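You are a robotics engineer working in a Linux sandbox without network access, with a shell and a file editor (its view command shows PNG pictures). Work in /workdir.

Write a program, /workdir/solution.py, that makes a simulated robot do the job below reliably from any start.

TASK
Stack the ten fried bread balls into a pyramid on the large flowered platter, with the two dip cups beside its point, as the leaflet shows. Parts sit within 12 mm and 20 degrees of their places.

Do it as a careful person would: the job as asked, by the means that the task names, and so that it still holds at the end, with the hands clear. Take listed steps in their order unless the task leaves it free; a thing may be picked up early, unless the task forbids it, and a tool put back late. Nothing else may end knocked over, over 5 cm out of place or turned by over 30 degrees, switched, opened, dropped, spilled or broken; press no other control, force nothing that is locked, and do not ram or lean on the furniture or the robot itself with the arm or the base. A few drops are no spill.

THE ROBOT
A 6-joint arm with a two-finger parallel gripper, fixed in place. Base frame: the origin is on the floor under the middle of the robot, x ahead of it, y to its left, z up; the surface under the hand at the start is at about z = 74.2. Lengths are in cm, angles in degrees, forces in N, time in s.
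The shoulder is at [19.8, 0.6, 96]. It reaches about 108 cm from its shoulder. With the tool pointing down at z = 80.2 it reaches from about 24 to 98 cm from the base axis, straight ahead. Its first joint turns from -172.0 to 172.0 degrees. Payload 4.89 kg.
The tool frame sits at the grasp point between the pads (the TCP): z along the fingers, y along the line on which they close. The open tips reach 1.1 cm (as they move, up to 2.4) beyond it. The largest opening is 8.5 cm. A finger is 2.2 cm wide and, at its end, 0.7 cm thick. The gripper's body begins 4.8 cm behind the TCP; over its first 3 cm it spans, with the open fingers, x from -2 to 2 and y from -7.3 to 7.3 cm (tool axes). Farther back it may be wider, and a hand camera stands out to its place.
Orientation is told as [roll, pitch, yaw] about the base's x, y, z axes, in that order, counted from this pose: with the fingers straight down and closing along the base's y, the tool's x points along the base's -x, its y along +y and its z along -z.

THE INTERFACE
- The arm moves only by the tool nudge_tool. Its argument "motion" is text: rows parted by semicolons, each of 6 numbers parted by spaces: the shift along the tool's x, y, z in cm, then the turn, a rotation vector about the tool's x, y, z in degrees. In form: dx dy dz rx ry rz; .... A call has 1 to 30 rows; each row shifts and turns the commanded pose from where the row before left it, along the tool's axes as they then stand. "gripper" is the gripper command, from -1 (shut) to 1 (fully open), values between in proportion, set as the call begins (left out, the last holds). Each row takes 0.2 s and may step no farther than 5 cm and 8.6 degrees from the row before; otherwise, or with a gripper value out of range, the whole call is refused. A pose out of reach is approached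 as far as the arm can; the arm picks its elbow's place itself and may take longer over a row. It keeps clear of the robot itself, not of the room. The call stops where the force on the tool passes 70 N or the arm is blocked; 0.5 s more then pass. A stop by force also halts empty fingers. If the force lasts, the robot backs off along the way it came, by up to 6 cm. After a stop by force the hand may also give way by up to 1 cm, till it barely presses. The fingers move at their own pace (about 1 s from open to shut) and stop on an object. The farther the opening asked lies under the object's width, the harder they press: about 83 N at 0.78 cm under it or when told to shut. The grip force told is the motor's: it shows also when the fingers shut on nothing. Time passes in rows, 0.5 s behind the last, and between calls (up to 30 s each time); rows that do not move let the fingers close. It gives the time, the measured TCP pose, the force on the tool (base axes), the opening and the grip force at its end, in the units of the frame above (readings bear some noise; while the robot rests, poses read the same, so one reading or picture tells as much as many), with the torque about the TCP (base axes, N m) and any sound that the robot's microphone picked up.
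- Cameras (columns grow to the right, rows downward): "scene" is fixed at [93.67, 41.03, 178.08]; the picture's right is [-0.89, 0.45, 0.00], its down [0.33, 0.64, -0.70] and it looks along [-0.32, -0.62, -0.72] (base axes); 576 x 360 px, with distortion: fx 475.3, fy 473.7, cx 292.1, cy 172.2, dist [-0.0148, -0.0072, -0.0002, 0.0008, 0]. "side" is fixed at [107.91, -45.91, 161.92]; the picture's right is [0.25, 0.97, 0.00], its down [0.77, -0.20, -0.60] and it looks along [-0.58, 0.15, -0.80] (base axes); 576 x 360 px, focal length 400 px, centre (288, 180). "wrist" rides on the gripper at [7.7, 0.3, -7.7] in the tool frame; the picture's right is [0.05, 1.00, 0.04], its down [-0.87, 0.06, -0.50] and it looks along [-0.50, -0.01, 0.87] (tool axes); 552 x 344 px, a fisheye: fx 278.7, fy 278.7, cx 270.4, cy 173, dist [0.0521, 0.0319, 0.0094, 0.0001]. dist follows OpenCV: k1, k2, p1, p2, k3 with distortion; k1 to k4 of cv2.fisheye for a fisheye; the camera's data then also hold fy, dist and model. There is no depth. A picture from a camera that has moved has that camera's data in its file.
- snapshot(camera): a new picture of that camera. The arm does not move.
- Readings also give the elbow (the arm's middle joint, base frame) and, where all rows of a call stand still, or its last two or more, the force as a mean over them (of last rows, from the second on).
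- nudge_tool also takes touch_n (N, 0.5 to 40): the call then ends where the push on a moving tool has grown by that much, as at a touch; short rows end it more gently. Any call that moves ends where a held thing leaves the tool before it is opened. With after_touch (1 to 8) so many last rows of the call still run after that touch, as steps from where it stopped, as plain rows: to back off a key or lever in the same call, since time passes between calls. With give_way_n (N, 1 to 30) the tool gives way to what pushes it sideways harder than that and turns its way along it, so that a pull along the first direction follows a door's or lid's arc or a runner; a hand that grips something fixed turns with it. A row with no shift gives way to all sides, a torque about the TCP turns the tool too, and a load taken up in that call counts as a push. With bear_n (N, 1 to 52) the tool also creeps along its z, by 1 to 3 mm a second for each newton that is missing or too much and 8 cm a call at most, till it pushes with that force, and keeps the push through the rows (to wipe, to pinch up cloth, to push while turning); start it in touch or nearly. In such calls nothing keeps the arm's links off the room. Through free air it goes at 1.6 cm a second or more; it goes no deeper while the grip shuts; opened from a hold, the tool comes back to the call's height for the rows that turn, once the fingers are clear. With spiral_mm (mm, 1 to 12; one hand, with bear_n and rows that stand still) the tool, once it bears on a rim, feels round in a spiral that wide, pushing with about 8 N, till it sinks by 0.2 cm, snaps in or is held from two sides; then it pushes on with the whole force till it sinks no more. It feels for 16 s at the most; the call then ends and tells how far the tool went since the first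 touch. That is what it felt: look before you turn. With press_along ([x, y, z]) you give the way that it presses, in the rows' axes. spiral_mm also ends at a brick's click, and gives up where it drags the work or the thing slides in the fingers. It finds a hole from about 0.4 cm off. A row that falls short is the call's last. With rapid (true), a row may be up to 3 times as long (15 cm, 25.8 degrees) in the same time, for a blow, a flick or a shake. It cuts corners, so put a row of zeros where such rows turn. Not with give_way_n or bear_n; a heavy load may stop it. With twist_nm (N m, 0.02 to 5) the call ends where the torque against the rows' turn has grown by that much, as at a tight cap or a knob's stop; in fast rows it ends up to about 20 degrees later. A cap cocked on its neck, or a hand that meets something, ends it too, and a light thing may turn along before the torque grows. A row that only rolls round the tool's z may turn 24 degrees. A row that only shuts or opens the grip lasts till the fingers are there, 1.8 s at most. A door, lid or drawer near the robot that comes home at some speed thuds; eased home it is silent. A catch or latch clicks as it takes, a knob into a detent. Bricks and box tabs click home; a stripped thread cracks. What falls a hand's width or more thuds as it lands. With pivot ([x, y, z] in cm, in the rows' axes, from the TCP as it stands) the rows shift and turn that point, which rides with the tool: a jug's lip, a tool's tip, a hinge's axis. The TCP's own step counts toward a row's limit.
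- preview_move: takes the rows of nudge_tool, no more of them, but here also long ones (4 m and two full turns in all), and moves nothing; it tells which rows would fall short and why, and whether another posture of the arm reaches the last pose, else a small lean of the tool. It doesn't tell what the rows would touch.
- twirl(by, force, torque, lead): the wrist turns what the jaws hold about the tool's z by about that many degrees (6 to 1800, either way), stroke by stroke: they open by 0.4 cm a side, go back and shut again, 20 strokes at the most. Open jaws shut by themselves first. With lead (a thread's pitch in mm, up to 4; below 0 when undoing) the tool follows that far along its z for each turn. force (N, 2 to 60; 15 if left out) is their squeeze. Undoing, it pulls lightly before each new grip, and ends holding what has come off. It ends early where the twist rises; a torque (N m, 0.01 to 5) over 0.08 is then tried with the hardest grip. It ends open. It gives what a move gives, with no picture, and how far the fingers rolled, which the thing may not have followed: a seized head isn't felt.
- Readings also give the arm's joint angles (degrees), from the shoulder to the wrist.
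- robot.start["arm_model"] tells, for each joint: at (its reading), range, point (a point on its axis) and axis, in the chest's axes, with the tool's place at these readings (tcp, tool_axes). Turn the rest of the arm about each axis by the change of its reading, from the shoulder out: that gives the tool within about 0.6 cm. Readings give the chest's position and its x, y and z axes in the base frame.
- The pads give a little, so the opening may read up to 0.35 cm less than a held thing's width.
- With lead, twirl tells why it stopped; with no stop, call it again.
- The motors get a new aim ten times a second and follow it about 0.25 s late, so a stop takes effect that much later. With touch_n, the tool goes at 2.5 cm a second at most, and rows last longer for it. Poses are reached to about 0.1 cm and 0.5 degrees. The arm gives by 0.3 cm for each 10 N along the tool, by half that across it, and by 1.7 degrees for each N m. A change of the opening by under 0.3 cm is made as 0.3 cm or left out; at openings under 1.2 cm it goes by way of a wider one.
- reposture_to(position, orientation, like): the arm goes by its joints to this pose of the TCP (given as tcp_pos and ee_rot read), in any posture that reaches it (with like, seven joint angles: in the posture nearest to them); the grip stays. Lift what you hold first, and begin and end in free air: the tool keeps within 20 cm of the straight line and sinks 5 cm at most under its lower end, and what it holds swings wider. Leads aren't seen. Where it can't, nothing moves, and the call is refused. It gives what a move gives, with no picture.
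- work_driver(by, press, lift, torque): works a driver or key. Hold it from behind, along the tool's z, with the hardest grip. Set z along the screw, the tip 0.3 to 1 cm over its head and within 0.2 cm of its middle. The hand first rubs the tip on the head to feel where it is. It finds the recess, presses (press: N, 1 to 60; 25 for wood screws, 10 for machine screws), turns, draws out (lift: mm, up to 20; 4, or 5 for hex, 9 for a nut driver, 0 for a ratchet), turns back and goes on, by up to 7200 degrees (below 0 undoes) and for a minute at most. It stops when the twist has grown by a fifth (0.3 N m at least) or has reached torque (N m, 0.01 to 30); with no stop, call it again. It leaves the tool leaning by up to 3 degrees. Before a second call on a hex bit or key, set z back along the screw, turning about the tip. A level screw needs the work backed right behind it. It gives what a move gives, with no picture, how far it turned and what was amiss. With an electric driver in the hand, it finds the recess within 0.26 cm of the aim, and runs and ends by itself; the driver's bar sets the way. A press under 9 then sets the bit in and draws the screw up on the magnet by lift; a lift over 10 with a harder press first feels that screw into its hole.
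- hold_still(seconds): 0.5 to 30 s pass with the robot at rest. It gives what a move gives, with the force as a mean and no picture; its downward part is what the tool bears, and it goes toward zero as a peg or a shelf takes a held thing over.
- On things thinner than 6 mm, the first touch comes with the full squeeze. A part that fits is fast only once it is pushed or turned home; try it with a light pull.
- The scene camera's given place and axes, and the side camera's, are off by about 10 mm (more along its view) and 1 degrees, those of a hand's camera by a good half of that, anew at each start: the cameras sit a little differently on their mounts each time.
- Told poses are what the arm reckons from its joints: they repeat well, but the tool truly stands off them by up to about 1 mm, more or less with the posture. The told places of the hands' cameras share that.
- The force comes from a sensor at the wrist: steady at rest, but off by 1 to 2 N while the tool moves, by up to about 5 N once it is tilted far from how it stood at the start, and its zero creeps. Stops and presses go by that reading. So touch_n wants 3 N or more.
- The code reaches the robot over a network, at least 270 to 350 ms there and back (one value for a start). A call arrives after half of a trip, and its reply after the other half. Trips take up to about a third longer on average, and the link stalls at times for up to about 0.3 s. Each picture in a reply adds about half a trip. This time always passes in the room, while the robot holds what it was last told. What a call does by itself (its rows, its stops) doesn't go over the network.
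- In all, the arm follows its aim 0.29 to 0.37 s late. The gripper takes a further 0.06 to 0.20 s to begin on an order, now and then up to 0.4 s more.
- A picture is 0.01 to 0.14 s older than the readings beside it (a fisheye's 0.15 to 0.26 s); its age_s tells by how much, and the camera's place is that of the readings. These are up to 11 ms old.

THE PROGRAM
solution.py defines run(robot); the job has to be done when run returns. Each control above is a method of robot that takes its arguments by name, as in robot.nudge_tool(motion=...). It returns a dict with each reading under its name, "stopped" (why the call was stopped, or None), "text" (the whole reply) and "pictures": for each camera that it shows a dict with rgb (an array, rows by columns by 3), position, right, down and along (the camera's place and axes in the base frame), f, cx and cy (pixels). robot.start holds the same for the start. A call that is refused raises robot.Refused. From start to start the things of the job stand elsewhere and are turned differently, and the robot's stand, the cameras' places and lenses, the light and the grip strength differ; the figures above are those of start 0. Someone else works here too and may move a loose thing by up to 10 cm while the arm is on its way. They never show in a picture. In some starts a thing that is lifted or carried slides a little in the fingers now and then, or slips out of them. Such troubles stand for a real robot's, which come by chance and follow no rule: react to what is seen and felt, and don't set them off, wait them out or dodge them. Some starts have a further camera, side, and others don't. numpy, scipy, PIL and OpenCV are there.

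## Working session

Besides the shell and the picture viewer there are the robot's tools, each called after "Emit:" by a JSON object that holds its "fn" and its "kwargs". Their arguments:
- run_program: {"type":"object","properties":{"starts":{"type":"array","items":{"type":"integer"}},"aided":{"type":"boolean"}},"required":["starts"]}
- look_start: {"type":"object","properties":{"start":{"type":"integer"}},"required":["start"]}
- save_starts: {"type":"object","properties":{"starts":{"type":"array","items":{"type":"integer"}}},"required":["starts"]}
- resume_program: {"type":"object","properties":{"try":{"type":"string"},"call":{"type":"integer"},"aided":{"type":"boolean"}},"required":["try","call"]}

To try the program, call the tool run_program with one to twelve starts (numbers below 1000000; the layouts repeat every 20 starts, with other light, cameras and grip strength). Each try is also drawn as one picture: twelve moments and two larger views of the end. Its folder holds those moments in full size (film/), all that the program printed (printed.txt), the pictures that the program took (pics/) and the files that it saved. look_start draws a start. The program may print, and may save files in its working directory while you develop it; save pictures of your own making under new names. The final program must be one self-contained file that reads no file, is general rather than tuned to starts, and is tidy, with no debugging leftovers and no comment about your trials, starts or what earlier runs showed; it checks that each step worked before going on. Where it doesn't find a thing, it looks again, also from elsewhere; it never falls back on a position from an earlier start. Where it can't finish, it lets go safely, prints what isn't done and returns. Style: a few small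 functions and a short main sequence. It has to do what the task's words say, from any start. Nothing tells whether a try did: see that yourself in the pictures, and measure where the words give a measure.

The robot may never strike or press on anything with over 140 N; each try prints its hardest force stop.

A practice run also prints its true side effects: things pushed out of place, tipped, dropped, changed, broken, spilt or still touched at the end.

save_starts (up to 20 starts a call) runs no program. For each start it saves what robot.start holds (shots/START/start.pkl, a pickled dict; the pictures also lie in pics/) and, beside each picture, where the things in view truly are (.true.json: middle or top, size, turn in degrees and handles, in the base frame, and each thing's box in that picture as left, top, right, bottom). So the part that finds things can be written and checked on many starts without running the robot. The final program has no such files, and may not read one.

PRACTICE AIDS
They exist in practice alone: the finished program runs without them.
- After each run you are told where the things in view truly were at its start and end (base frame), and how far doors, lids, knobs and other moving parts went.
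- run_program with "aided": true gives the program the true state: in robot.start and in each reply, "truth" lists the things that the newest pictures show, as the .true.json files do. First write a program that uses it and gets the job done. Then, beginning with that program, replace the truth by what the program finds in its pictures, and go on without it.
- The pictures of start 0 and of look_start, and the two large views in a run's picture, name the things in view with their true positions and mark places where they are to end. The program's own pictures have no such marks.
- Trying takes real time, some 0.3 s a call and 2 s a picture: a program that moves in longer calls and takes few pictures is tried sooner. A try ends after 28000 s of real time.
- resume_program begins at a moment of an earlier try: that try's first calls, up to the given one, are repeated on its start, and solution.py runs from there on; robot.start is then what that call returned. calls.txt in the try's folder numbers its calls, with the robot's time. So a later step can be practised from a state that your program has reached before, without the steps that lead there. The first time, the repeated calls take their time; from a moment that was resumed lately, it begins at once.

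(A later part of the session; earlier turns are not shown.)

View /workdir/dev/z.jpg

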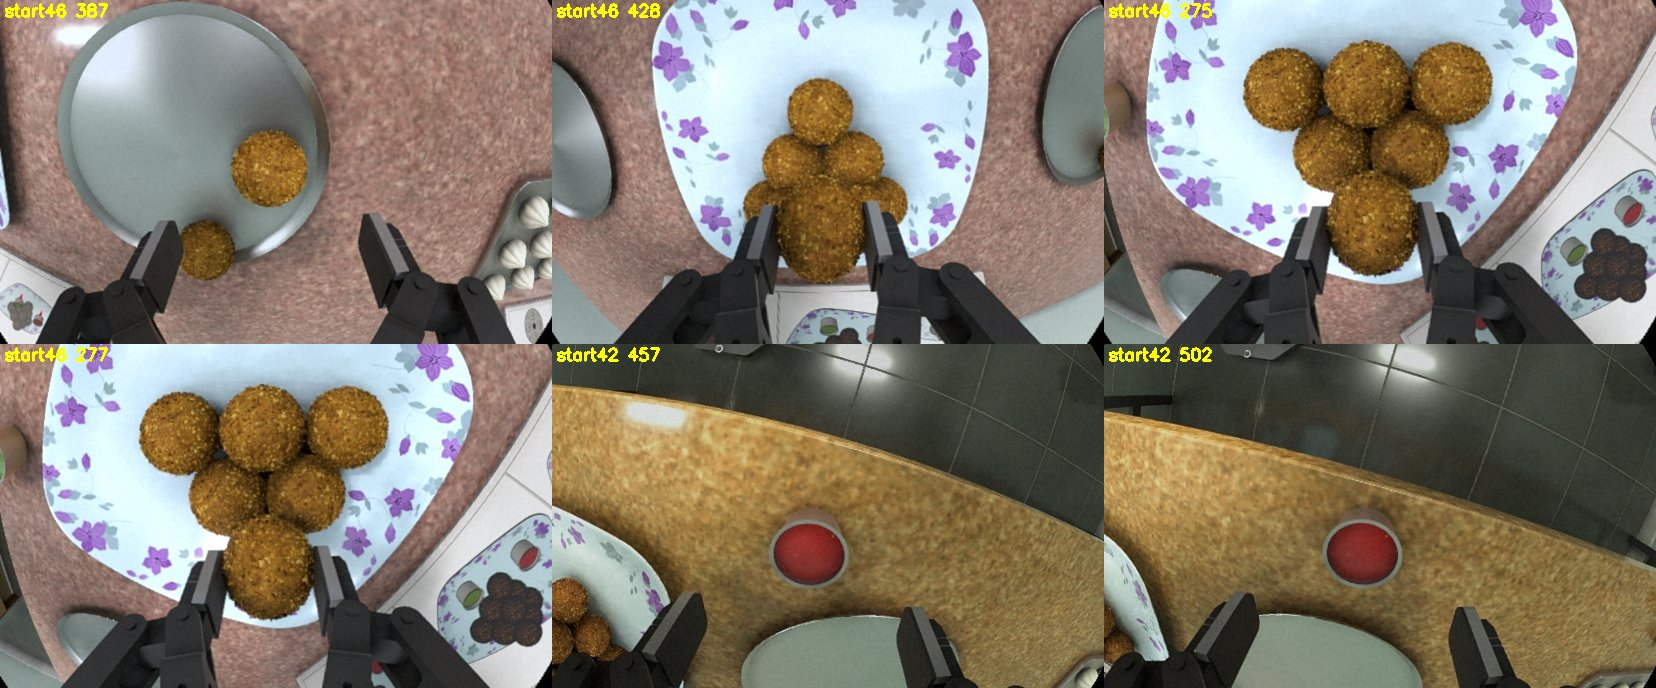

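```bash
cd /workdir; ls; ls dev runs | head -100; cat dev/main.py
```

```text
dev
pics
runs
shots
solution.py
start0
dev:
aided_build.py
base.py
cam.py
data.py
lay.py
leaf_rect.png
lg.sh
main.py
mounts.pkl
o.txt
pics.py
plat.py
sheet.py
sheet_scene0.png
sheet_scene1.png
sheet_side0.png
sheet_side1.png
sheet_wrist0.png
sheet_wrist1.png
sum.sh
t1.py
t2.py
t3.py
t4.py
vis.py
wrap.py
x1.py
z.jpg
z.png

runs:
002_start1
003_start7
004_start0
006_start18
007_start18
008_start1
008_start12
008_start16
008_start20
008_start23
008_start5
009_start41
009_start50
009_start51
009_start59
010_start42
010_start43
010_start44
010_start46
010_start48
010_start49
010_start53
010_start54
011_start44
012_start44
013_start44
014_start44
"""Stack ten bread balls into a pyramid on the flowered platter, with the dip cups beside its point.

The platter is inspected before every move, and the first empty place in the leaflet's order is
filled. After any setback the hand is emptied and the counter is surveyed anew.
Lengths are in cm, angles in degrees; a pose is (x, y, z, roll, pitch, yaw) as the robot tells it.
"""
from collections import namedtuple

import cv2
import numpy as np
from numpy.linalg import norm
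from scipy.ndimage import gaussian_filter1d, map_coordinates
from scipy.optimize import least_squares, minimize
from scipy.spatial import cKDTree
from scipy.spatial.transform import Rotation


class Setback(Exception):
    """A step did not work out, or things are not where they were seen."""


# ---------------------------------------------------------------- geometry

UP = np.array([0.0, 0.0, 1.0])
LIFT = np.array([0.0, 0.0, 1.0, 0.0, 0.0, 0.0])
FINGERS_DOWN = Rotation.from_euler("y", 180, degrees=True)
SHOULDER = np.array([6.0, 0.0, 96.0])  # on the first joint's axis
WRIST, WRIST_REACH = np.array([0.0, 0.0, -24.2]), 89.5
ROUGH_COUNTER_Z = 74.2


def unit(vector):
    return vector / norm(vector, axis=-1, keepdims=True)


def polar(angle, length=1.0):
    return length * np.array([np.cos(np.radians(angle)), np.sin(np.radians(angle)), 0.0])


def apart(a, b):
    return norm(a[:2] - b[:2])


def bearing(point):
    return np.degrees(np.arctan2(point[1] - SHOULDER[1], point[0] - SHOULDER[0]))


def nearest_turn(angle, wanted, period=360):
    return wanted + (angle - wanted + period / 2) % period - period / 2


def attitude(pose):
    return Rotation.from_euler("xyz", pose[3:], degrees=True) * FINGERS_DOWN


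def pose_for(target, offset, angles):
    """The pose with `target` at `offset` in the tool frame, leaning outward if reach demands it."""
    upright = Rotation.from_euler("xyz", angles, degrees=True)
    for lean in range(50):
        turn = Rotation.from_rotvec(polar(bearing(target) - 90, lean), degrees=True) * upright
        tool = turn * FINGERS_DOWN
        if norm(target + tool.apply(WRIST - offset) - SHOULDER) < WRIST_REACH:
            return np.r_[target - tool.apply(offset), turn.as_euler("xyz", degrees=True)]
    raise Setback("a place is out of reach")


# ---------------------------------------------------------------- the leaflet
# In platter widths: x to the right, y to the back, z above the middle of a ball on the platter.

BALL_SIZE, SPACING, LAYER_RISE = 0.163, 0.170, 0.1345
MIDDLE = np.array([0.0, 0.081, 0.0])
Place = namedtuple("Place", "kind at heading needs")


def ball_place(angle, ring, layer, *needs):
    at = MIDDLE + polar(angle, ring * SPACING / np.sqrt(3)) + layer * LAYER_RISE * UP
    return Place("ball", at, angle, set(needs))


PLACES = [
    ball_place(90, 1, 0), ball_place(210, 1, 0), ball_place(330, 1, 0),
    ball_place(30, 2, 0, 0, 2), ball_place(150, 2, 0, 0, 1), ball_place(270, 2, 0, 1, 2),
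    ball_place(30, 1, 1, 0, 2, 3), ball_place(150, 1, 1, 0, 1, 4), ball_place(270, 1, 1, 1, 2, 5),
    ball_place(90, 0, 2, 6, 7, 8),
    Place("red cup", np.array([-0.227, -0.219, 0.033]), 40, set()),
    Place("green cup", np.array([0.227, -0.219, 0.033]), 140, set()),
]
KINDS = ("ball", "red cup", "green cup")

# The purple marks on the platter's border: x, y, radius.
FLOWERS = np.array([
    [-270, 459, 23], [5, 461, 12], [-83, 429, 31], [75, 399, 32], [-397, 392, 16],
    [-323, 400, 12], [383, 359, 15], [-205, 359, 11], [-34, 325, 12], [-419, 288, 38],
    [410, 260, 45], [-398, 71, 30], [326, 33, 11], [-460, 4, 12], [463, -8, 11],
    [-325, -34, 11], [402, -75, 34], [-409, -260, 44], [423, -295, 46], [33, -326, 12],
    [-381, -358, 15], [204, -361, 11], [-70, -399, 31], [396, -397, 17], [321, -402, 12],
    [83, -428, 32], [269, -460, 21], [-7, -461, 12]]) / 1000


# ---------------------------------------------------------------- pictures

class View:
    """A picture with its camera; `mount` corrects the camera's told place and axes."""

    def __init__(self, picture, mount):
        self.picture = picture
        self.remount(mount)
        self.lens = np.array([[picture["f"], 0, picture["cx"]],
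                              [0, picture.get("fy", picture["f"]), picture["cy"]], [0, 0, 1.0]])
        self.dist = np.array(picture.get("dist", np.zeros(5)), float)
        self.fisheye = picture.get("model") == "fisheye"
        rgb = picture["rgb"].astype(np.float32)
        red, green, blue = cv2.GaussianBlur(rgb, (0, 0), 0.8).transpose(2, 0, 1)
        purple = (0.7 * np.minimum(red, blue) + 0.3 * blue - green) / ((red + green + blue) / 3 + 40)
        r, g, b = np.log(red + 8), np.log(green + 8), np.log(blue + 8)
        self.tints = {"ball": r - b, "red cup": r - g, "green cup": 1.5 * g - 0.5 * r - b,
                      "platter": cv2.GaussianBlur(np.clip(purple, 0, 0.3), (0, 0), 1.0),
                      "red": r - g, "yellow": g - b, "grey": rgb[..., :2].mean(2)}

    def remount(self, mount):
        axes = np.array([self.picture[name] for name in ("right", "down", "along")], float)
        self.origin = np.array(self.picture["position"], float) + mount[:3] @ axes
        self.axes = Rotation.from_rotvec(mount[3:], degrees=True).as_matrix() @ axes

    def pixels(self, points):
        local = (points - self.origin) @ self.axes.T
        aside = np.maximum(norm(local[..., :2], axis=-1), 1e-9)
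        angle = np.arctan2(aside, local[..., 2])
        if self.fisheye:
            bent = angle * np.polyval([*self.dist[::-1], 1], angle ** 2)
        else:
            slope = np.tan(np.minimum(angle, 1.0))
            bent = slope * np.polyval([*self.dist[[4, 1, 0]], 1], slope ** 2)
        flat = local[..., :2] * (bent / aside)[..., None]
        return flat * self.lens.diagonal()[:2] + self.lens[:2, 2]

    def ray(self, column, row):
        undistort = cv2.fisheye.undistortPoints if self.fisheye else cv2.undistortPoints
        flat = undistort(np.array([[[column, row]]], float), self.lens, self.dist)
        return unit(np.append(flat, 1) @ self.axes)

    def sample(self, tint, points, outside=np.nan):
        at = self.pixels(points)
        return map_coordinates(self.tints[tint], [at[..., 1], at[..., 0]], order=1, cval=outside)


def grid(xs, ys, z=0.0):
    return np.stack(np.broadcast_arrays(xs[:, None], ys, z), -1)


def contrast(grey, fine, coarse):
    return cv2.GaussianBlur(grey, (0, 0), fine) / (cv2.GaussianBlur(grey, (0, 0), coarse) + 5) - 1


# ---------------------------------------------------------------- finding the platter
# A platter is (x, y, yaw, width).

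def on_platter(platter, z, points):
    x, y, yaw, width = platter
    return [x, y, z] + width * points @ np.array([polar(yaw), polar(yaw + 90), UP])


def rim_share(points):
    """How far out points in platter widths lie: 0 in the middle, 1 on the rounded square rim."""
    return norm(2 * points[..., :2], 4, axis=-1)


def border_pattern():
    """Points on the platter's rising border, and how purple each of them is."""
    points = grid(*[np.arange(-0.5, 0.5, 0.008)] * 2)
    points = points[(rim_share(points) > 0.6) & (rim_share(points) < 0.97)]
    points[:, 2] = 0.05 * np.clip((rim_share(points) - 0.72) / 0.28, 0, 1)
    outside = (norm(points[:, None, :2] - FLOWERS[:, :2], axis=2) - FLOWERS[:, 2]).min(1)
    return points, 1 / (1 + np.exp(outside / 0.005))


BORDER, BORDER_PURPLE = border_pattern()


def search_platter(view, floor):
    """The best coarse match of the flowers anywhere on the counter: (score, platter)."""
    ground = grid(np.arange(-20, 120, 0.5), np.arange(-110, 110, 0.5), floor + 0.6)
    seen = cv2.GaussianBlur(view.sample("platter", ground, 0), (0, 0), 1.0)
    seen += np.random.default_rng(0).normal(0, 0.005, seen.shape).astype(np.float32)
    window = grid(*[np.arange(-32, 33) * 0.5] * 2)[..., None, :2]
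    spread = FLOWERS[:, 2] ** 2 / 2 + 0.00125
    best = (-1,)
    for width in (25, 27, 29):
        for yaw in range(0, 180, 8):
            marks = on_platter((0, 0, yaw, width), 0, FLOWERS)[:, :2]
            blots = np.exp(-((window - marks) ** 2).sum(-1) / width ** 2 / spread)
            drawn = (blots @ (FLOWERS[:, 2] ** 2 / spread)).astype(np.float32)
            _, score, _, (j, i) = cv2.minMaxLoc(cv2.matchTemplate(seen, drawn, cv2.TM_CCOEFF_NORMED))
            middle = ground[i + 32, j + 32, :2]
            best = max(best, (score, *middle, nearest_turn(yaw, bearing(middle) - 90, 180), width))
    return best[0], np.array(best[1:])


def platter_match(view, floor, platter):
    seen = view.sample("platter", on_platter(platter, floor, BORDER))
    shown = ~np.isnan(seen)
    if shown.sum() < 500 or not seen[shown].any():
        return 0.0
    return np.corrcoef(seen[shown], BORDER_PURPLE[shown])[0, 1]


def fit_platter(view, floor, guess):
    simplex = guess + np.r_[np.zeros((1, 4)), np.diag([0.5, 0.5, 3, 0.8])]
    fit = minimize(lambda platter: -platter_match(view, floor, platter), guess, method="Nelder-Mead",
                   options=dict(initial_simplex=simplex, xatol=0.01, fatol=1e-4))
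    return -fit.fun, fit.x


# ---------------------------------------------------------------- finding round things

SPOKES = np.array([polar(angle)[:2] for angle in range(0, 360, 6)])
Round = namedtuple("Round", "centre radius share hue")


def fit_circle(points, tolerance):
    """The circle of about unit radius through most points: middle, radius, points on it."""
    rows, sums = np.c_[2 * points, np.ones(len(points))], (points ** 2).sum(1)
    picks = np.random.default_rng(0).integers(len(points), size=(150, 3))
    fits = (np.linalg.pinv(rows[picks]) @ sums[picks][..., None])[..., 0]
    for _ in range(3):
        radii = np.sqrt(np.abs(fits[:, 2] + (fits[:, :2] ** 2).sum(1)))
        misses = np.abs(norm(points - fits[:, None, :2], axis=2) - radii[:, None])
        best = np.argmin(np.minimum(misses, tolerance).sum(1) + 99 * (np.abs(radii - 1) > 0.25))
        middle, on_it = fits[best, :2], misses[best] < tolerance
        fits = np.linalg.lstsq(rows[on_it], sums[on_it], rcond=None)[0][None]
    return middle, radii[best], on_it.sum()


def trace(view, kind, guess, radius):
    """Fit the outline of a ball, or of the sauce in a cup, that is at the height of `guess`."""
    centre, spoke = guess, np.arange(len(SPOKES))
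    for play in (0.57, 0.32):
        normal = unit(view.origin - centre) if kind == "ball" else UP
        across = unit(np.cross(normal, view.axes[1]))
        plane = radius * np.array([across, np.cross(normal, across)])
        rings = np.arange(1 - play, 1 + play, 0.01)[:, None, None] * SPOKES
        tint = view.sample(kind, centre + rings @ plane)
        step = np.nan_to_num(gaussian_filter1d(tint, 2.5, axis=0, order=1))[12:-12].argmin(0) + 12
        inner = np.median(np.nan_to_num(tint[0]))
        outer = np.minimum(tint[step + 6, spoke], tint[step + 12, spoke])
        edge = outer < np.minimum(tint[step - 12, spoke], inner) - max(0.15, 0.22 * inner)
        if edge.sum() < 12:
            return None
        pixel = norm(centre - view.origin) / view.lens[0, 0] / radius
        middle, scale, count = fit_circle(rings[step, spoke][edge], max(0.04, 0.8 * pixel))
        if not 0.6 < scale < 1.4:
            return None
        centre, radius = centre + middle @ plane, radius * scale
    hue = [np.median(view.sample(name, centre + 0.5 * SPOKES @ plane, 0)) for name in ("red", "yellow")]
    depth = (guess[2] - view.origin[2]) / (centre[2] - view.origin[2])
    return Round(view.origin + depth * (centre - view.origin), depth * radius, count / len(SPOKES), hue)


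def spot(view, kind, z, radius):
    """All round patches with the tint of `kind` that have about this radius at height z."""
    tint = cv2.medianBlur(view.tints[kind], 5)
    tried, found = [], []
    for level in np.arange(1.5, 0.2, -0.12):
        inset = cv2.distanceTransform((tint > level).astype(np.uint8), cv2.DIST_L2, 5)
        peaks = (inset > 4) & (inset < 100) & (inset == cv2.dilate(inset, np.ones((11, 11))))
        for row, column in np.argwhere(peaks):
            ray = view.ray(column, row)
            distance = (z - view.origin[2]) / min(ray[2], -0.01)
            guess = view.origin + distance * ray
            if (ray[2] > -0.5 or not 0.55 < inset[row, column] * distance / view.lens[0, 0] / radius < 1.3
                    or any(apart(guess, other) < 0.3 * radius for other in tried)
                    or any(apart(guess, other.centre) < radius for other in found)):
                continue
            tried.append(guess)
            patch = trace(view, kind, guess, radius)
            if (patch and patch.share >= 0.4 and 0.8 < patch.radius / radius < 1.22
                    and all(apart(patch.centre, other.centre) > radius for other in found)):
                found.append(patch)
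    return found


def has_colour(kind, hue, ball_hue):
    """Colours are judged against that of the balls, as the camera's cast is not known."""
    (red, yellow), (ball_red, ball_yellow) = hue, ball_hue
    if kind == "ball":
        return (np.abs(red - ball_red) < 0.18) & (yellow > 0.5 * ball_yellow)
    if kind == "red cup":
        return red > ball_red + 0.2
    return (red < ball_red - 0.3) & (yellow - red / 2 > 0.3)


def relief(left, right, centre, ball_hue):
    """Points on ball-coloured surfaces above the level of `centre`, from a level stereo pair."""
    along, cell = unit((right.origin - left.origin) * [1, 1, 0]), 0.07
    ground = grid(np.arange(-17, 17, cell), np.arange(-21, 17, cell))
    ground = centre + ground @ np.array([np.cross(UP, along), along, UP])
    pair = [np.clip(128 + 250 * contrast(view.sample("grey", ground, 0), 0.7, 6), 0, 255).astype(np.uint8)
            for view in (left, right)]
    matcher = cv2.StereoSGBM_create(-4, 64, 5, P1=200, P2=1600, disp12MaxDiff=1, uniquenessRatio=10,
                                    preFilterCap=63, mode=cv2.STEREO_SGBM_MODE_HH)
    shift = np.maximum(matcher.compute(*pair) / 16 * cell, 0)
    hue = [cv2.blur(left.sample(name, ground, 0), (5, 5)) for name in ("red", "yellow")]
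    crust = cv2.erode(has_colour("ball", hue, ball_hue).astype(np.uint8), np.ones((5, 5)))
    rise = shift / (shift + norm(right.origin - left.origin))
    return (ground + rise[..., None] * (left.origin - ground))[(shift > 0) & (crust > 0)]
< truncated lines 373-507 >
... of its rim."""

    def __init__(self, hand):
        self.hand, self.mount, self.calibrated = hand, np.zeros(6), False
        self.level = ROUGH_COUNTER_Z + 2.6  # of the middle of a ball on a plate, until it is measured
        self.size = 4.4  # of a ball or cup, likewise
        self.platter = self.match = self.ball_hue = None
        self.loose, self.served = {kind: [] for kind in KINDS}, {kind: [] for kind in KINDS}
        self.filled, self.vacated, self.sweeps = set(), [], 0

    @property
    def floor(self):
        return self.level - self.size / 2

    def point(self, at):
        return on_platter(self.platter, self.level, at)

    def is_served(self, centre):
        x, y, yaw, width = self.platter
        return rim_share(np.array([polar(yaw), polar(yaw + 90)]) @ (centre - [x, y, 0]) / width) < 1

    def view(self, camera="wrist"):
        picture = self.hand.robot.snapshot(camera=camera)["pictures"][camera]
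        return View(picture, self.mount * (camera == "wrist"))

    def viewpoint(self, target, distance, turn=0, pitch=12):
        return pose_for(target, self.hand.camera + distance * SIGHT, (0, pitch, bearing(target) + turn))

    def look(self, pose):
        self.hand.travel(pose, self.level + 14)
        return self.view()

    def outlines(self, view, kind, raised=0.0):
        if kind == "ball":
            return spot(view, kind, self.level + raised, 0.52 * self.size)
        return spot(view, kind, self.level + raised + 0.1 * self.size, 0.45 * self.size)

    def see(self, view, kind, raised=0.0, share=0.4):
        return [patch.centre for patch in self.outlines(view, kind, raised)
                if patch.share >= share and has_colour(kind, patch.hue, self.ball_hue)]

    def sweep(self, about):
        """Views of the counter to both sides of a point, from other stations than the last time."""
        spread = (12, 16, 9)[self.sweeps % 3]
        self.sweeps += 1
        for side, inward in ((3, 0), (1, 0), (-1, 0), (-3, 0), (-3, 20), (-1, 20), (1, 20), (3, 20)):
            target = SHOULDER + polar(bearing(about) + side * spread, max(apart(about, SHOULDER) - inward, 30))
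            yield self.look(self.viewpoint(np.r_[target[:2], self.level], 40))

    def glances(self):
        for camera in self.hand.robot.start["pictures"]:
            yield self.view(camera)
        yield from self.sweep(SHOULDER + polar(bearing(self.hand.pose), 55))

    def find_platter(self):
        for glance in self.glances():
            score, rough = search_platter(glance, self.floor)
            if score > 0.5 and apart(rough, SHOULDER) < WRIST_REACH:
                view = self.look(self.viewpoint(np.r_[rough[:2], self.level], 38, pitch=5))
                score, platter = fit_platter(view, self.floor, search_platter(view, self.floor)[1])
                if score > 0.55:
                    self.platter = platter
                    return
        raise Setback("the platter is not to be seen")

    def gather(self, views, kind):
        """The things of a kind off the platter on which two views agree."""
        seen = [centre for view in views for centre in self.see(view, kind, share=0.55)]
        things = []
        while seen:
            group = max(([c for c in seen if apart(c, seed) < 2.2] for seed in seen), key=len)
            if len(group) < 2:
                break
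            things.append(np.median(group, 0))
            seen = [centre for centre in seen if apart(centre, things[-1]) > 3.2]
        return [centre for centre in things if not self.is_served(centre)]

    def calibrate(self, views):
        """Learn the balls' colour, and from views round them their height and the camera's mount."""
        hues = [patch.hue for view in views for patch in self.outlines(view, "ball") if patch.share > 0.6]
        self.ball_hue = np.median(hues, 0) if hues else None
        balls = np.array(self.gather(views, "ball") if hues else [])
        if len(balls) < 3:
            raise Setback("the balls are not to be seen")
        nearest = min(balls, key=lambda ball: apart(ball, SHOULDER))
        plate = balls[norm(balls - nearest, axis=1) < 20].mean(0)
        stations = ((26, -70, 0), (22, -30, 15), (24, 0, -20), (30, 35, 10), (22, 70, -5))
        views = views + [self.look(self.viewpoint(plate, *station)) for station in stations]
        sightings = []
        for view in views:
            seen = np.reshape(self.see(view, "ball", share=0.6), (-1, 3))
            gaps = norm(seen[:, None] - balls, axis=2)
            known = gaps.min(1) < 2.5
            sightings.append((view, gaps.argmin(1)[known], view.pixels(seen[known])))

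        def misses(x):
            centres = np.c_[x[7:].reshape(-1, 2), np.full(len(balls), x[6])]
            for view in views:
                view.remount(x[:6])
            errors = [(view.pixels(centres[which]) - at).ravel() for view, which, at in sightings]
            return np.concatenate(errors + [0.3 * x[:6]])

        guess = np.r_[self.mount, self.level, balls[:, :2].ravel()]
        fit = least_squares(misses, guess, loss="soft_l1", f_scale=0.4).x
        if np.percentile(np.abs(misses(fit)), 80) > 1 or sum(len(s[1]) for s in sightings[-5:]) < 10:
            raise Setback("the views of the balls disagree")
        shadow = 0.2  # an outline takes in a little of the dark under the ball
        self.mount, self.level, self.calibrated = fit[:6], fit[6] + shadow, True

    def survey(self):
        self.find_platter()
        views = list(self.sweep(self.platter))
        if not self.calibrated:
            self.size = BALL_SIZE * self.platter[3]
            self.calibrate(views)
        self.loose = {kind: self.gather(views, kind) for kind in KINDS}

    def inspect(self):
        """Measure the platter and all that is on it, and tell which places are filled."""
        pose = self.viewpoint(self.point(MIDDLE / 2), 27)
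        aside = np.r_[polar(pose[5] + 90, 2.5), 0, 0, 0]
        left, right = self.look(pose + aside), self.look(pose - aside)
        self.match, platter = fit_platter(left, self.floor, self.platter)
        if self.match < 0.55:
            raise Setback("the platter has moved")
        self.platter, self.size = platter, BALL_SIZE * platter[3]
        seen = {kind: self.see(left, kind, 0.5) or self.see(right, kind, 0.5) for kind in KINDS[1:]}
        seen["ball"] = spheres(relief(left, right, self.point(np.zeros(3)), self.ball_hue), self.size / 2)
        self.served = {kind: list(filter(self.is_served, seen[kind])) for kind in KINDS}
        self.filled = {i for i, place in enumerate(PLACES)
                       if any(norm(centre - self.point(place.at)) < 0.7 for centre in self.served[place.kind])}
        for i, place in reversed(list(enumerate(PLACES))):
            if i in self.filled and place.at[2] > 0:
                self.filled |= place.needs  # what bears a ball is there, though hidden
            elif not place.needs <= self.filled:
                self.filled.discard(i)  # a corner would be in the fingers' way

    def strays(self, kind):
        """The things of a kind that are on the platter but not in a place, highest first."""
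        places = [self.point(PLACES[i].at) for i in self.filled]
        strays = [c for c in self.served[kind] if all(norm(c - at) > self.size / 2 for at in places)]
        return sorted(strays, key=lambda c: (-round((c[2] - self.level) / 2), -apart(c, self.point(MIDDLE))))

    def spare_place(self, load):
        """Where a load can be left: a ball on a free spot of a plate, a cup where it came from."""
        spots = [spot for spot in self.vacated if apart(spot, SHOULDER) < WRIST_REACH - 2
                 and all(apart(spot, thing) > 1.2 * self.size for kind in KINDS for thing in self.loose[kind])]
        if load.kind != "ball" or not spots:
            return load.origin
        return min(spots, key=lambda spot: apart(spot, self.hand.pose))


# ---------------------------------------------------------------- moving things

def best_grasp(scene, centre, offset, nearby):
    """The grasp that leaves the hand most room, with its camera toward the robot."""
    rim = np.array([polar(angle) for angle in range(0, 360, 8)])
    rim = scene.point(0.84 * rim / rim_share(rim)[:, None]) - UP
    things = nearby + [thing for kind in KINDS for thing in scene.loose[kind] + scene.served[kind]]
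    others = np.array([thing for thing in things if norm(thing - centre) > scene.size / 2] + list(rim))

    def room(pose):
        outline = pose[:3] + attitude(pose).apply(np.vstack([HAND_OUTLINE, scene.hand.camera + 2 * UP]))
        gap = norm(outline[:, None] - others, axis=2).min() - scene.size / 2
        return min(gap, 1.2, outline[:, 2].min() - scene.floor + 0.5)

    yaws = bearing(scene.platter) + np.array(sorted(range(-90, 90, 6), key=abs))
    return max((pose_for(centre, offset, (0, 0, yaw)) for yaw in yaws), key=room)


def find_again(seen, centre, within, kind):
    found = [other for other in seen if apart(other, centre) < within]
    if not found:
        raise Setback(f"the {kind} is not where it was")
    return found[0]


def pick_up(hand, scene, kind, centre):
    """Measure a thing from close by, see that it has stayed there, and take hold of it."""
    loose, nearby = not scene.is_served(centre), []
    if loose:
        scene.loose[kind] = [other for other in scene.loose[kind] if other is not centre]
        nearby = scene.see(scene.look(scene.viewpoint(centre, 18, pitch=15)), kind)
        centre = find_again(nearby, centre, 2.0, kind)
    offset = UP * (1.3 if kind == "ball" else 0.3)
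    grasp = best_grasp(scene, centre, offset, nearby)
    hand.move(hand.pose, grasp + 6 * LIFT) if loose else hand.travel(grasp + 6 * LIFT, scene.level + 14)
    if loose:
        find_again(scene.see(scene.view(), kind), centre, 0.7, kind)
    hand.open_to(scene.size + 1.6)
    hand.move(grasp + 4 * LIFT, grasp + 0.5 * LIFT, step=1.0, touch_n=8)
    hand.move(grasp)
    grip = hand.grip_gently if kind == "ball" else hand.grip_firmly
    if not grip(scene.size):
        raise Setback(f"the fingers missed the {kind}")
    hand.load = Load(kind, centre, offset, grasp)
    if loose and kind == "ball":
        scene.vacated.append(centre)


def carry(hand, scene, *waypoints):
    """Bring the load over the last waypoint, just high enough to clear what lies on the way."""
    size, load = scene.size, hand.load
    above, below = (0.5 * size, 0.5 * size) if load.kind == "ball" else (0.2 * size, 0.7 * size)
    corners = [np.r_[p[:5], nearest_turn(p[5], bearing(p) - 13)] for p in (hand.pose, *waypoints)]
    path = np.vstack([np.linspace(a, b, int(apart(a, b) / 2) + 2) for a, b in zip(corners, corners[1:])])
    for pose in path:
        tops = [ball[2] + size / 2 for ball in scene.served["ball"] if apart(ball, pose) < 1.75 * size]
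        pose[2] = max([scene.level + above] + tops) + 1.2 + below + load.offset[2]
    hand.move(*path, step=2.2)


def set_down(hand, scene, pose, lowest):
    """Lower the load until it is borne, or is `lowest` above this pose, and let it go."""
    hand.move(np.r_[pose[:2], hand.pose[2], pose[3:]], pose + 1.2 * LIFT, step=1.0, touch_n=5)
    hand.move(pose + 0.9 * LIFT)
    unloaded = np.mean([hand.sink(0), hand.sink(0.1)])
    for _ in range(20):
        if hand.pose[2] < pose[2] + lowest + 0.05:
            break
        if hand.sink(0.1) > unloaded + 1.1 and hand.sink(0) > unloaded + 1.1:
            break
    hand.let_go(scene.size + (0.5 if hand.load.kind == "ball" else 1.0))


def put_aside(hand, scene):
    """Leave the load on a spare place, turned only about the upright."""
    load, centre = hand.load, scene.spare_place(hand.load)
    pose = pose_for(centre, load.offset, load.grasp[3:] + UP * (bearing(centre) - bearing(load.origin)))
    carry(hand, scene, pose)
    set_down(hand, scene, pose, -0.6)
    scene.loose[load.kind].append(centre)


def serve(hand, scene, place):
    """Put the load in its place, unless it has slid or the platter has moved on the way."""
    load, gripped = hand.load, scene.view()
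    yaw = scene.platter[2] + place.heading
    if load.kind == "ball":
        route, yaw = [place.at], nearest_turn(yaw, bearing(scene.platter), 180)
    else:
        route = [place.at * [1, 2.5, 1], place.at]  # from the front, clear of the pyramid
    poses = [pose_for(scene.point(at), load.offset, (0, 0, yaw)) for at in route]
    carry(hand, scene, *poses)
    view = scene.view()
    if load.kind == "ball" and has_slid(gripped, view, hand.pose[:3] - load.offset):
        raise Setback("the ball has slid in the fingers")
    if platter_match(view, scene.floor, scene.platter) < 0.7 * scene.match:
        raise Setback("the platter has moved")
    on_balls = load.kind == "ball" and place.at[2] > 0  # these would spread under the lightest push
    set_down(hand, scene, poses[-1], 0.15 if on_balls else -0.6)


def fill(hand, scene, place):
    """Make one move toward filling a place. Strays go first, so that the platter is clear."""
    strays = scene.strays(place.kind)
    sources = strays or sorted(scene.loose[place.kind], key=lambda centre: apart(centre, SHOULDER))
    if not sources:
        raise Setback(f"no {place.kind} is to be seen")
    pick_up(hand, scene, place.kind, sources[0])
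    leaning = norm(hand.load.grasp[3:5]) > 0.5
    if leaning or len(strays) > 1:
        put_aside(hand, scene)
    else:
        serve(hand, scene, place)


def empty_hand(hand, scene):
    if hand.holds():
        put_aside(hand, scene)
    elif hand.opening < FULL_OPENING:
        hand.let_go(scene.size + 0.5)


def withdraw(hand, scene):
    """End with the hand empty and well above everything."""
    for _ in range(3):
        try:
            empty_hand(hand, scene)
            return hand.move(hand.pose + LIFT * max(scene.level + 28 - hand.pose[2], 0))
        except (Setback, hand.robot.Refused) as trouble:
            print("Trouble in withdrawing:", trouble)


def run(robot):
    hand = Hand(robot)
    scene = Scene(hand)
    missing, fewest, idle_rounds, in_doubt = PLACES, len(PLACES), 0, True
    while missing and idle_rounds < 25:
        try:
            if in_doubt:
                empty_hand(hand, scene)
                scene.survey()
            scene.inspect()
            missing = [place for i, place in enumerate(PLACES) if i not in scene.filled]
            idle_rounds = 0 if len(missing) < fewest else idle_rounds + 1
            fewest, in_doubt = min(fewest, len(missing)), False
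            if missing:
                fill(hand, scene, missing[0])
        except (Setback, robot.Refused) as trouble:
            print("Looking again:", trouble)
            idle_rounds, in_doubt = idle_rounds + 2, True
    withdraw(hand, scene)
    if missing:
        print("Not done. Not in place:", ", ".join(place.kind for place in missing))
    else:
        print("The pyramid and both cups are in place.")
```

```bash
cd /workdir; cat dev/wrap.py; cat dev/sum.sh dev/lg.sh dev/pics.py; cat dev/x1.py
```

```text
# ======== dev wrapper
import sys, time, traceback, contextlib
np.set_printoptions(precision=2, suppress=True, linewidth=200)
_T = dict(things=[], platter=None, n=0, D=None)
def _things(nm): return [t for t in _T['things'] if nm in t['name']]
_NM = {'ball': 'bread ball', 'red cup': 'tomato', 'green cup': 'mint'}
def _near(kind, p):
    L = _things(_NM[kind])
    if not L: return np.full(3, np.nan), None
    c = lambda t: np.array(t['centre'], float) if kind == 'ball' else np.r_[t['centre'][:2], t['foot_top_z'][1]]
    t = min(L, key=lambda t: norm(c(t) - p)); return c(t), t['tilt']
class _Proxy:
    def __init__(s, r): s.r = r; s.start = r.start; s.Refused = r.Refused; s.calls = 0; s.take(r.start); s.trace = []
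    def take(s, q):
        T = q.get('truth')
        if T:
            _T['things'] = T['things'] if isinstance(T, dict) else T
            for t in _things('flowered'): _T['platter'] = np.array([*t['centre'][:2], t['yaw'], t['size'][0]])
            for t in _things('bread ball'): _T['D'] = t['size'][0]
    def snapshot(s, **k):
        s.calls += 1; q = s.r.snapshot(**k); s.take(q); return q
    def nudge_tool(s, **k):
        s.calls += 1; q = s.r.nudge_tool(**k); s.trace.append(q); s.clock = q['clock']
        snd = [l for l in q['text'].split('\n') if 'sound' in l.lower() or 'heard' in l.lower()]
        if snd: print('   SOUND', s.calls, snd)
        return q
def _after(owner, name, hook):
    f = owner[name] if isinstance(owner, dict) else getattr(owner, name)
    def g(*a, **k):
        _P.trace = []
        out = f(*a, **k)
        try: hook(out, *a, **k)
        except Exception: traceback.print_exc(file=sys.stdout)
        return out
    owner.__setitem__(name, g) if isinstance(owner, dict) else setattr(owner, name, g)
def _h_survey(o, s):
    print('SURVEY call', _P.calls, {k: len(v) for k, v in s.loose.items()}, 'level %.2f' % s.level, 'mount', s.mount, 'hue', s.ball_hue)
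def _h_inspect(o, s):
    tp = _T['platter']; msg = ''
    if tp is not None:
        e = s.platter - tp; e[2] = nearest_turn(e[2], 0)
        E = np.array([_near(PLACES[i].kind, s.point(PLACES[i].at))[0] - s.point(PLACES[i].at) for i in sorted(s.filled)]).reshape(-1, 3)
        msg = 'platter err %s D %.2f/%s true off %s' % (e, s.size, _T['D'], norm(E[:, :2], axis=1)) + (' dz %s' % E[[0, 6, 9], 2] if len(E) > 9 else '')
    seen = np.array([min([norm(c - s.point(PLACES[i].at)) for c in s.served[PLACES[i].kind]]) for i in sorted(s.filled)])
    print('INSPECT call', _P.calls, 't %.0f' % _P.clock, 'filled', len(s.filled), 'strays', [np.round(c, 1).tolist() for k in KINDS for c in s.strays(k)], msg, 'seen', seen[-1:])
def _h_again(o, seen, centre, within, kind):
    print('   look', kind, 'shift', (o - centre)[:2], 'err', o - _near(kind, o)[0], end='')
def _h_close(o, h, *a):
    print('\n   grip', [(q['grip_width'], q['grip_force']) for q in _P.trace[2::3]], 'max', max(q['grip_force'] for q in _P.trace), 'sq %.2f' % h.squeeze, 'pose', h.pose, 'r %.1f' % apart(h.pose, SHOULDER))
def _h_slid(o, b, a, c):
    t, tl = _near('ball', c); print('   slid', o, 'inhand', t - c, 'tilt', tl)
def _h_down(o, h, s, pose, lowest):
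    Q = [q for q in _P.trace[1:] if q.get('mean force') is not None][:-2]
    print('   down', ' '.join('%.2f:%.1f' % (q['tcp_pos'][2] - pose[2], q['mean force'][2] - Q[1]['mean force'][2]) for q in Q[-4:]), 'xy', (Q[-1]['tcp_pos'] - pose[:3])[:2], 'gf', Q[-1]['grip_force'])
_run = run
def run(robot):
    global _P
    _P = _Proxy(robot)
    if not _T['n']:
        _T['n'] = 1; G = globals()
        _after(Scene, 'survey', _h_survey); _after(Scene, 'inspect', _h_inspect); _after(G, 'find_again', _h_again)
        _after(Hand, 'grip_gently', _h_close); _after(Hand, 'grip_firmly', _h_close); _after(G, 'has_slid', _h_slid); _after(G, 'set_down', _h_down)
    t0 = time.process_time()
    with open('log.txt', 'w') as f, contextlib.redirect_stdout(f):
        try: _run(_P)
        except Exception: traceback.print_exc(file=sys.stdout)
        print('END calls', _P.calls, 'cpu %.0f' % (time.process_time() - t0))
#!/bin/bash
# usage: sum.sh NNN
for d in /workdir/runs/$1_start*; do f=$d/log.txt; echo "== $(basename $d) $(tail -2 $f | tr '\n' ' ') $(grep -o 'hue.*' $f | head -1)"; grep -oE "(Looking again|Trouble|SOUND|Traceback).*" $f | cut -c1-110; grep INSPECT $f | tail -1 | grep -o "platter err.*"; python3 - $f <<'P'
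import re,sys
t=open(sys.argv[1]).read()
m=[float(x) for x in re.findall(r' max ([\d.]+)',t)]
print('   grip max',[x for x in m],'sq',re.findall(r'sq ([\d.-]+)',t)[-1:],'down',' '.join(re.findall(r'(\S+) xy',t)))
P
done
#!/bin/bash
sed -E 's/err \[nan nan nan\]//g; s/inhand \[nan nan nan\] tilt None//; s/the force on the tool changed.*/TOUCH/; s/mount.*//; s/ +/ /g; s/look (ball|red cup|green cup) shift/L/g' /workdir/runs/$1/log.txt | tr '\n' ' ' | sed 's/INSPECT call/\nI/g' | sed -n "$2"
import json,glob,numpy as np,cv2
from PIL import Image
def index(run):
    d=f'/workdir/runs/{run}'
    calls=[int(l.split()[0]) for l in open(d+'/calls.txt') if 'snapshot' in l]
    files=sorted([f for f in glob.glob(d+'/pics/*.png') if not f.split('/')[-1].startswith('000_')],key=lambda f:int(f.split('/')[-1].split('_')[0]))
    return dict(zip(calls[-len(files):] if len(files)<len(calls) and 0 else calls,files))
def pic(run,call):
    I=index(run); c=max(k for k in I if k<=call); f=I[c]
    p=json.load(open(f[:-4]+'.json')); p['rgb']=np.array(Image.open(f).convert('RGB')); return p
def sheet(items,cols=3,out='/workdir/dev/z.jpg'):
    ims=[]
    for run,c in items:
        im=cv2.resize(pic(run,c)['rgb'],(552,344)); cv2.putText(im,f'{run[4:]} {c}',(4,16),0,.55,(255,255,0),2); ims.append(im)
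    while len(ims)%cols: ims.append(ims[0]*0)
    Image.fromarray(np.vstack([np.hstack(ims[i:i+cols]) for i in range(0,len(ims),cols)])).save(out,quality=85)

np.set_printoptions(precision=2, suppress=True, linewidth=200)
def run(robot):
    h=Hand.__new__(Hand); h.robot=robot; h.reading=robot.start
    h.move(h.pose+1.2*LIFT)
    for k in range(16):
        h.send([np.r_[0,0,.1,0,0,0]]+[STILL]*12); a=h.reading['mean force'][2]
        q=robot.hold_still(seconds=1); r=robot.hold_still(seconds=4)
        if k==0: print(q['text'][:400])
        print('%.2f'%h.pose[2],a,[x.get('mean force',x['wrist_force'])[2] for x in (q,r)])
```

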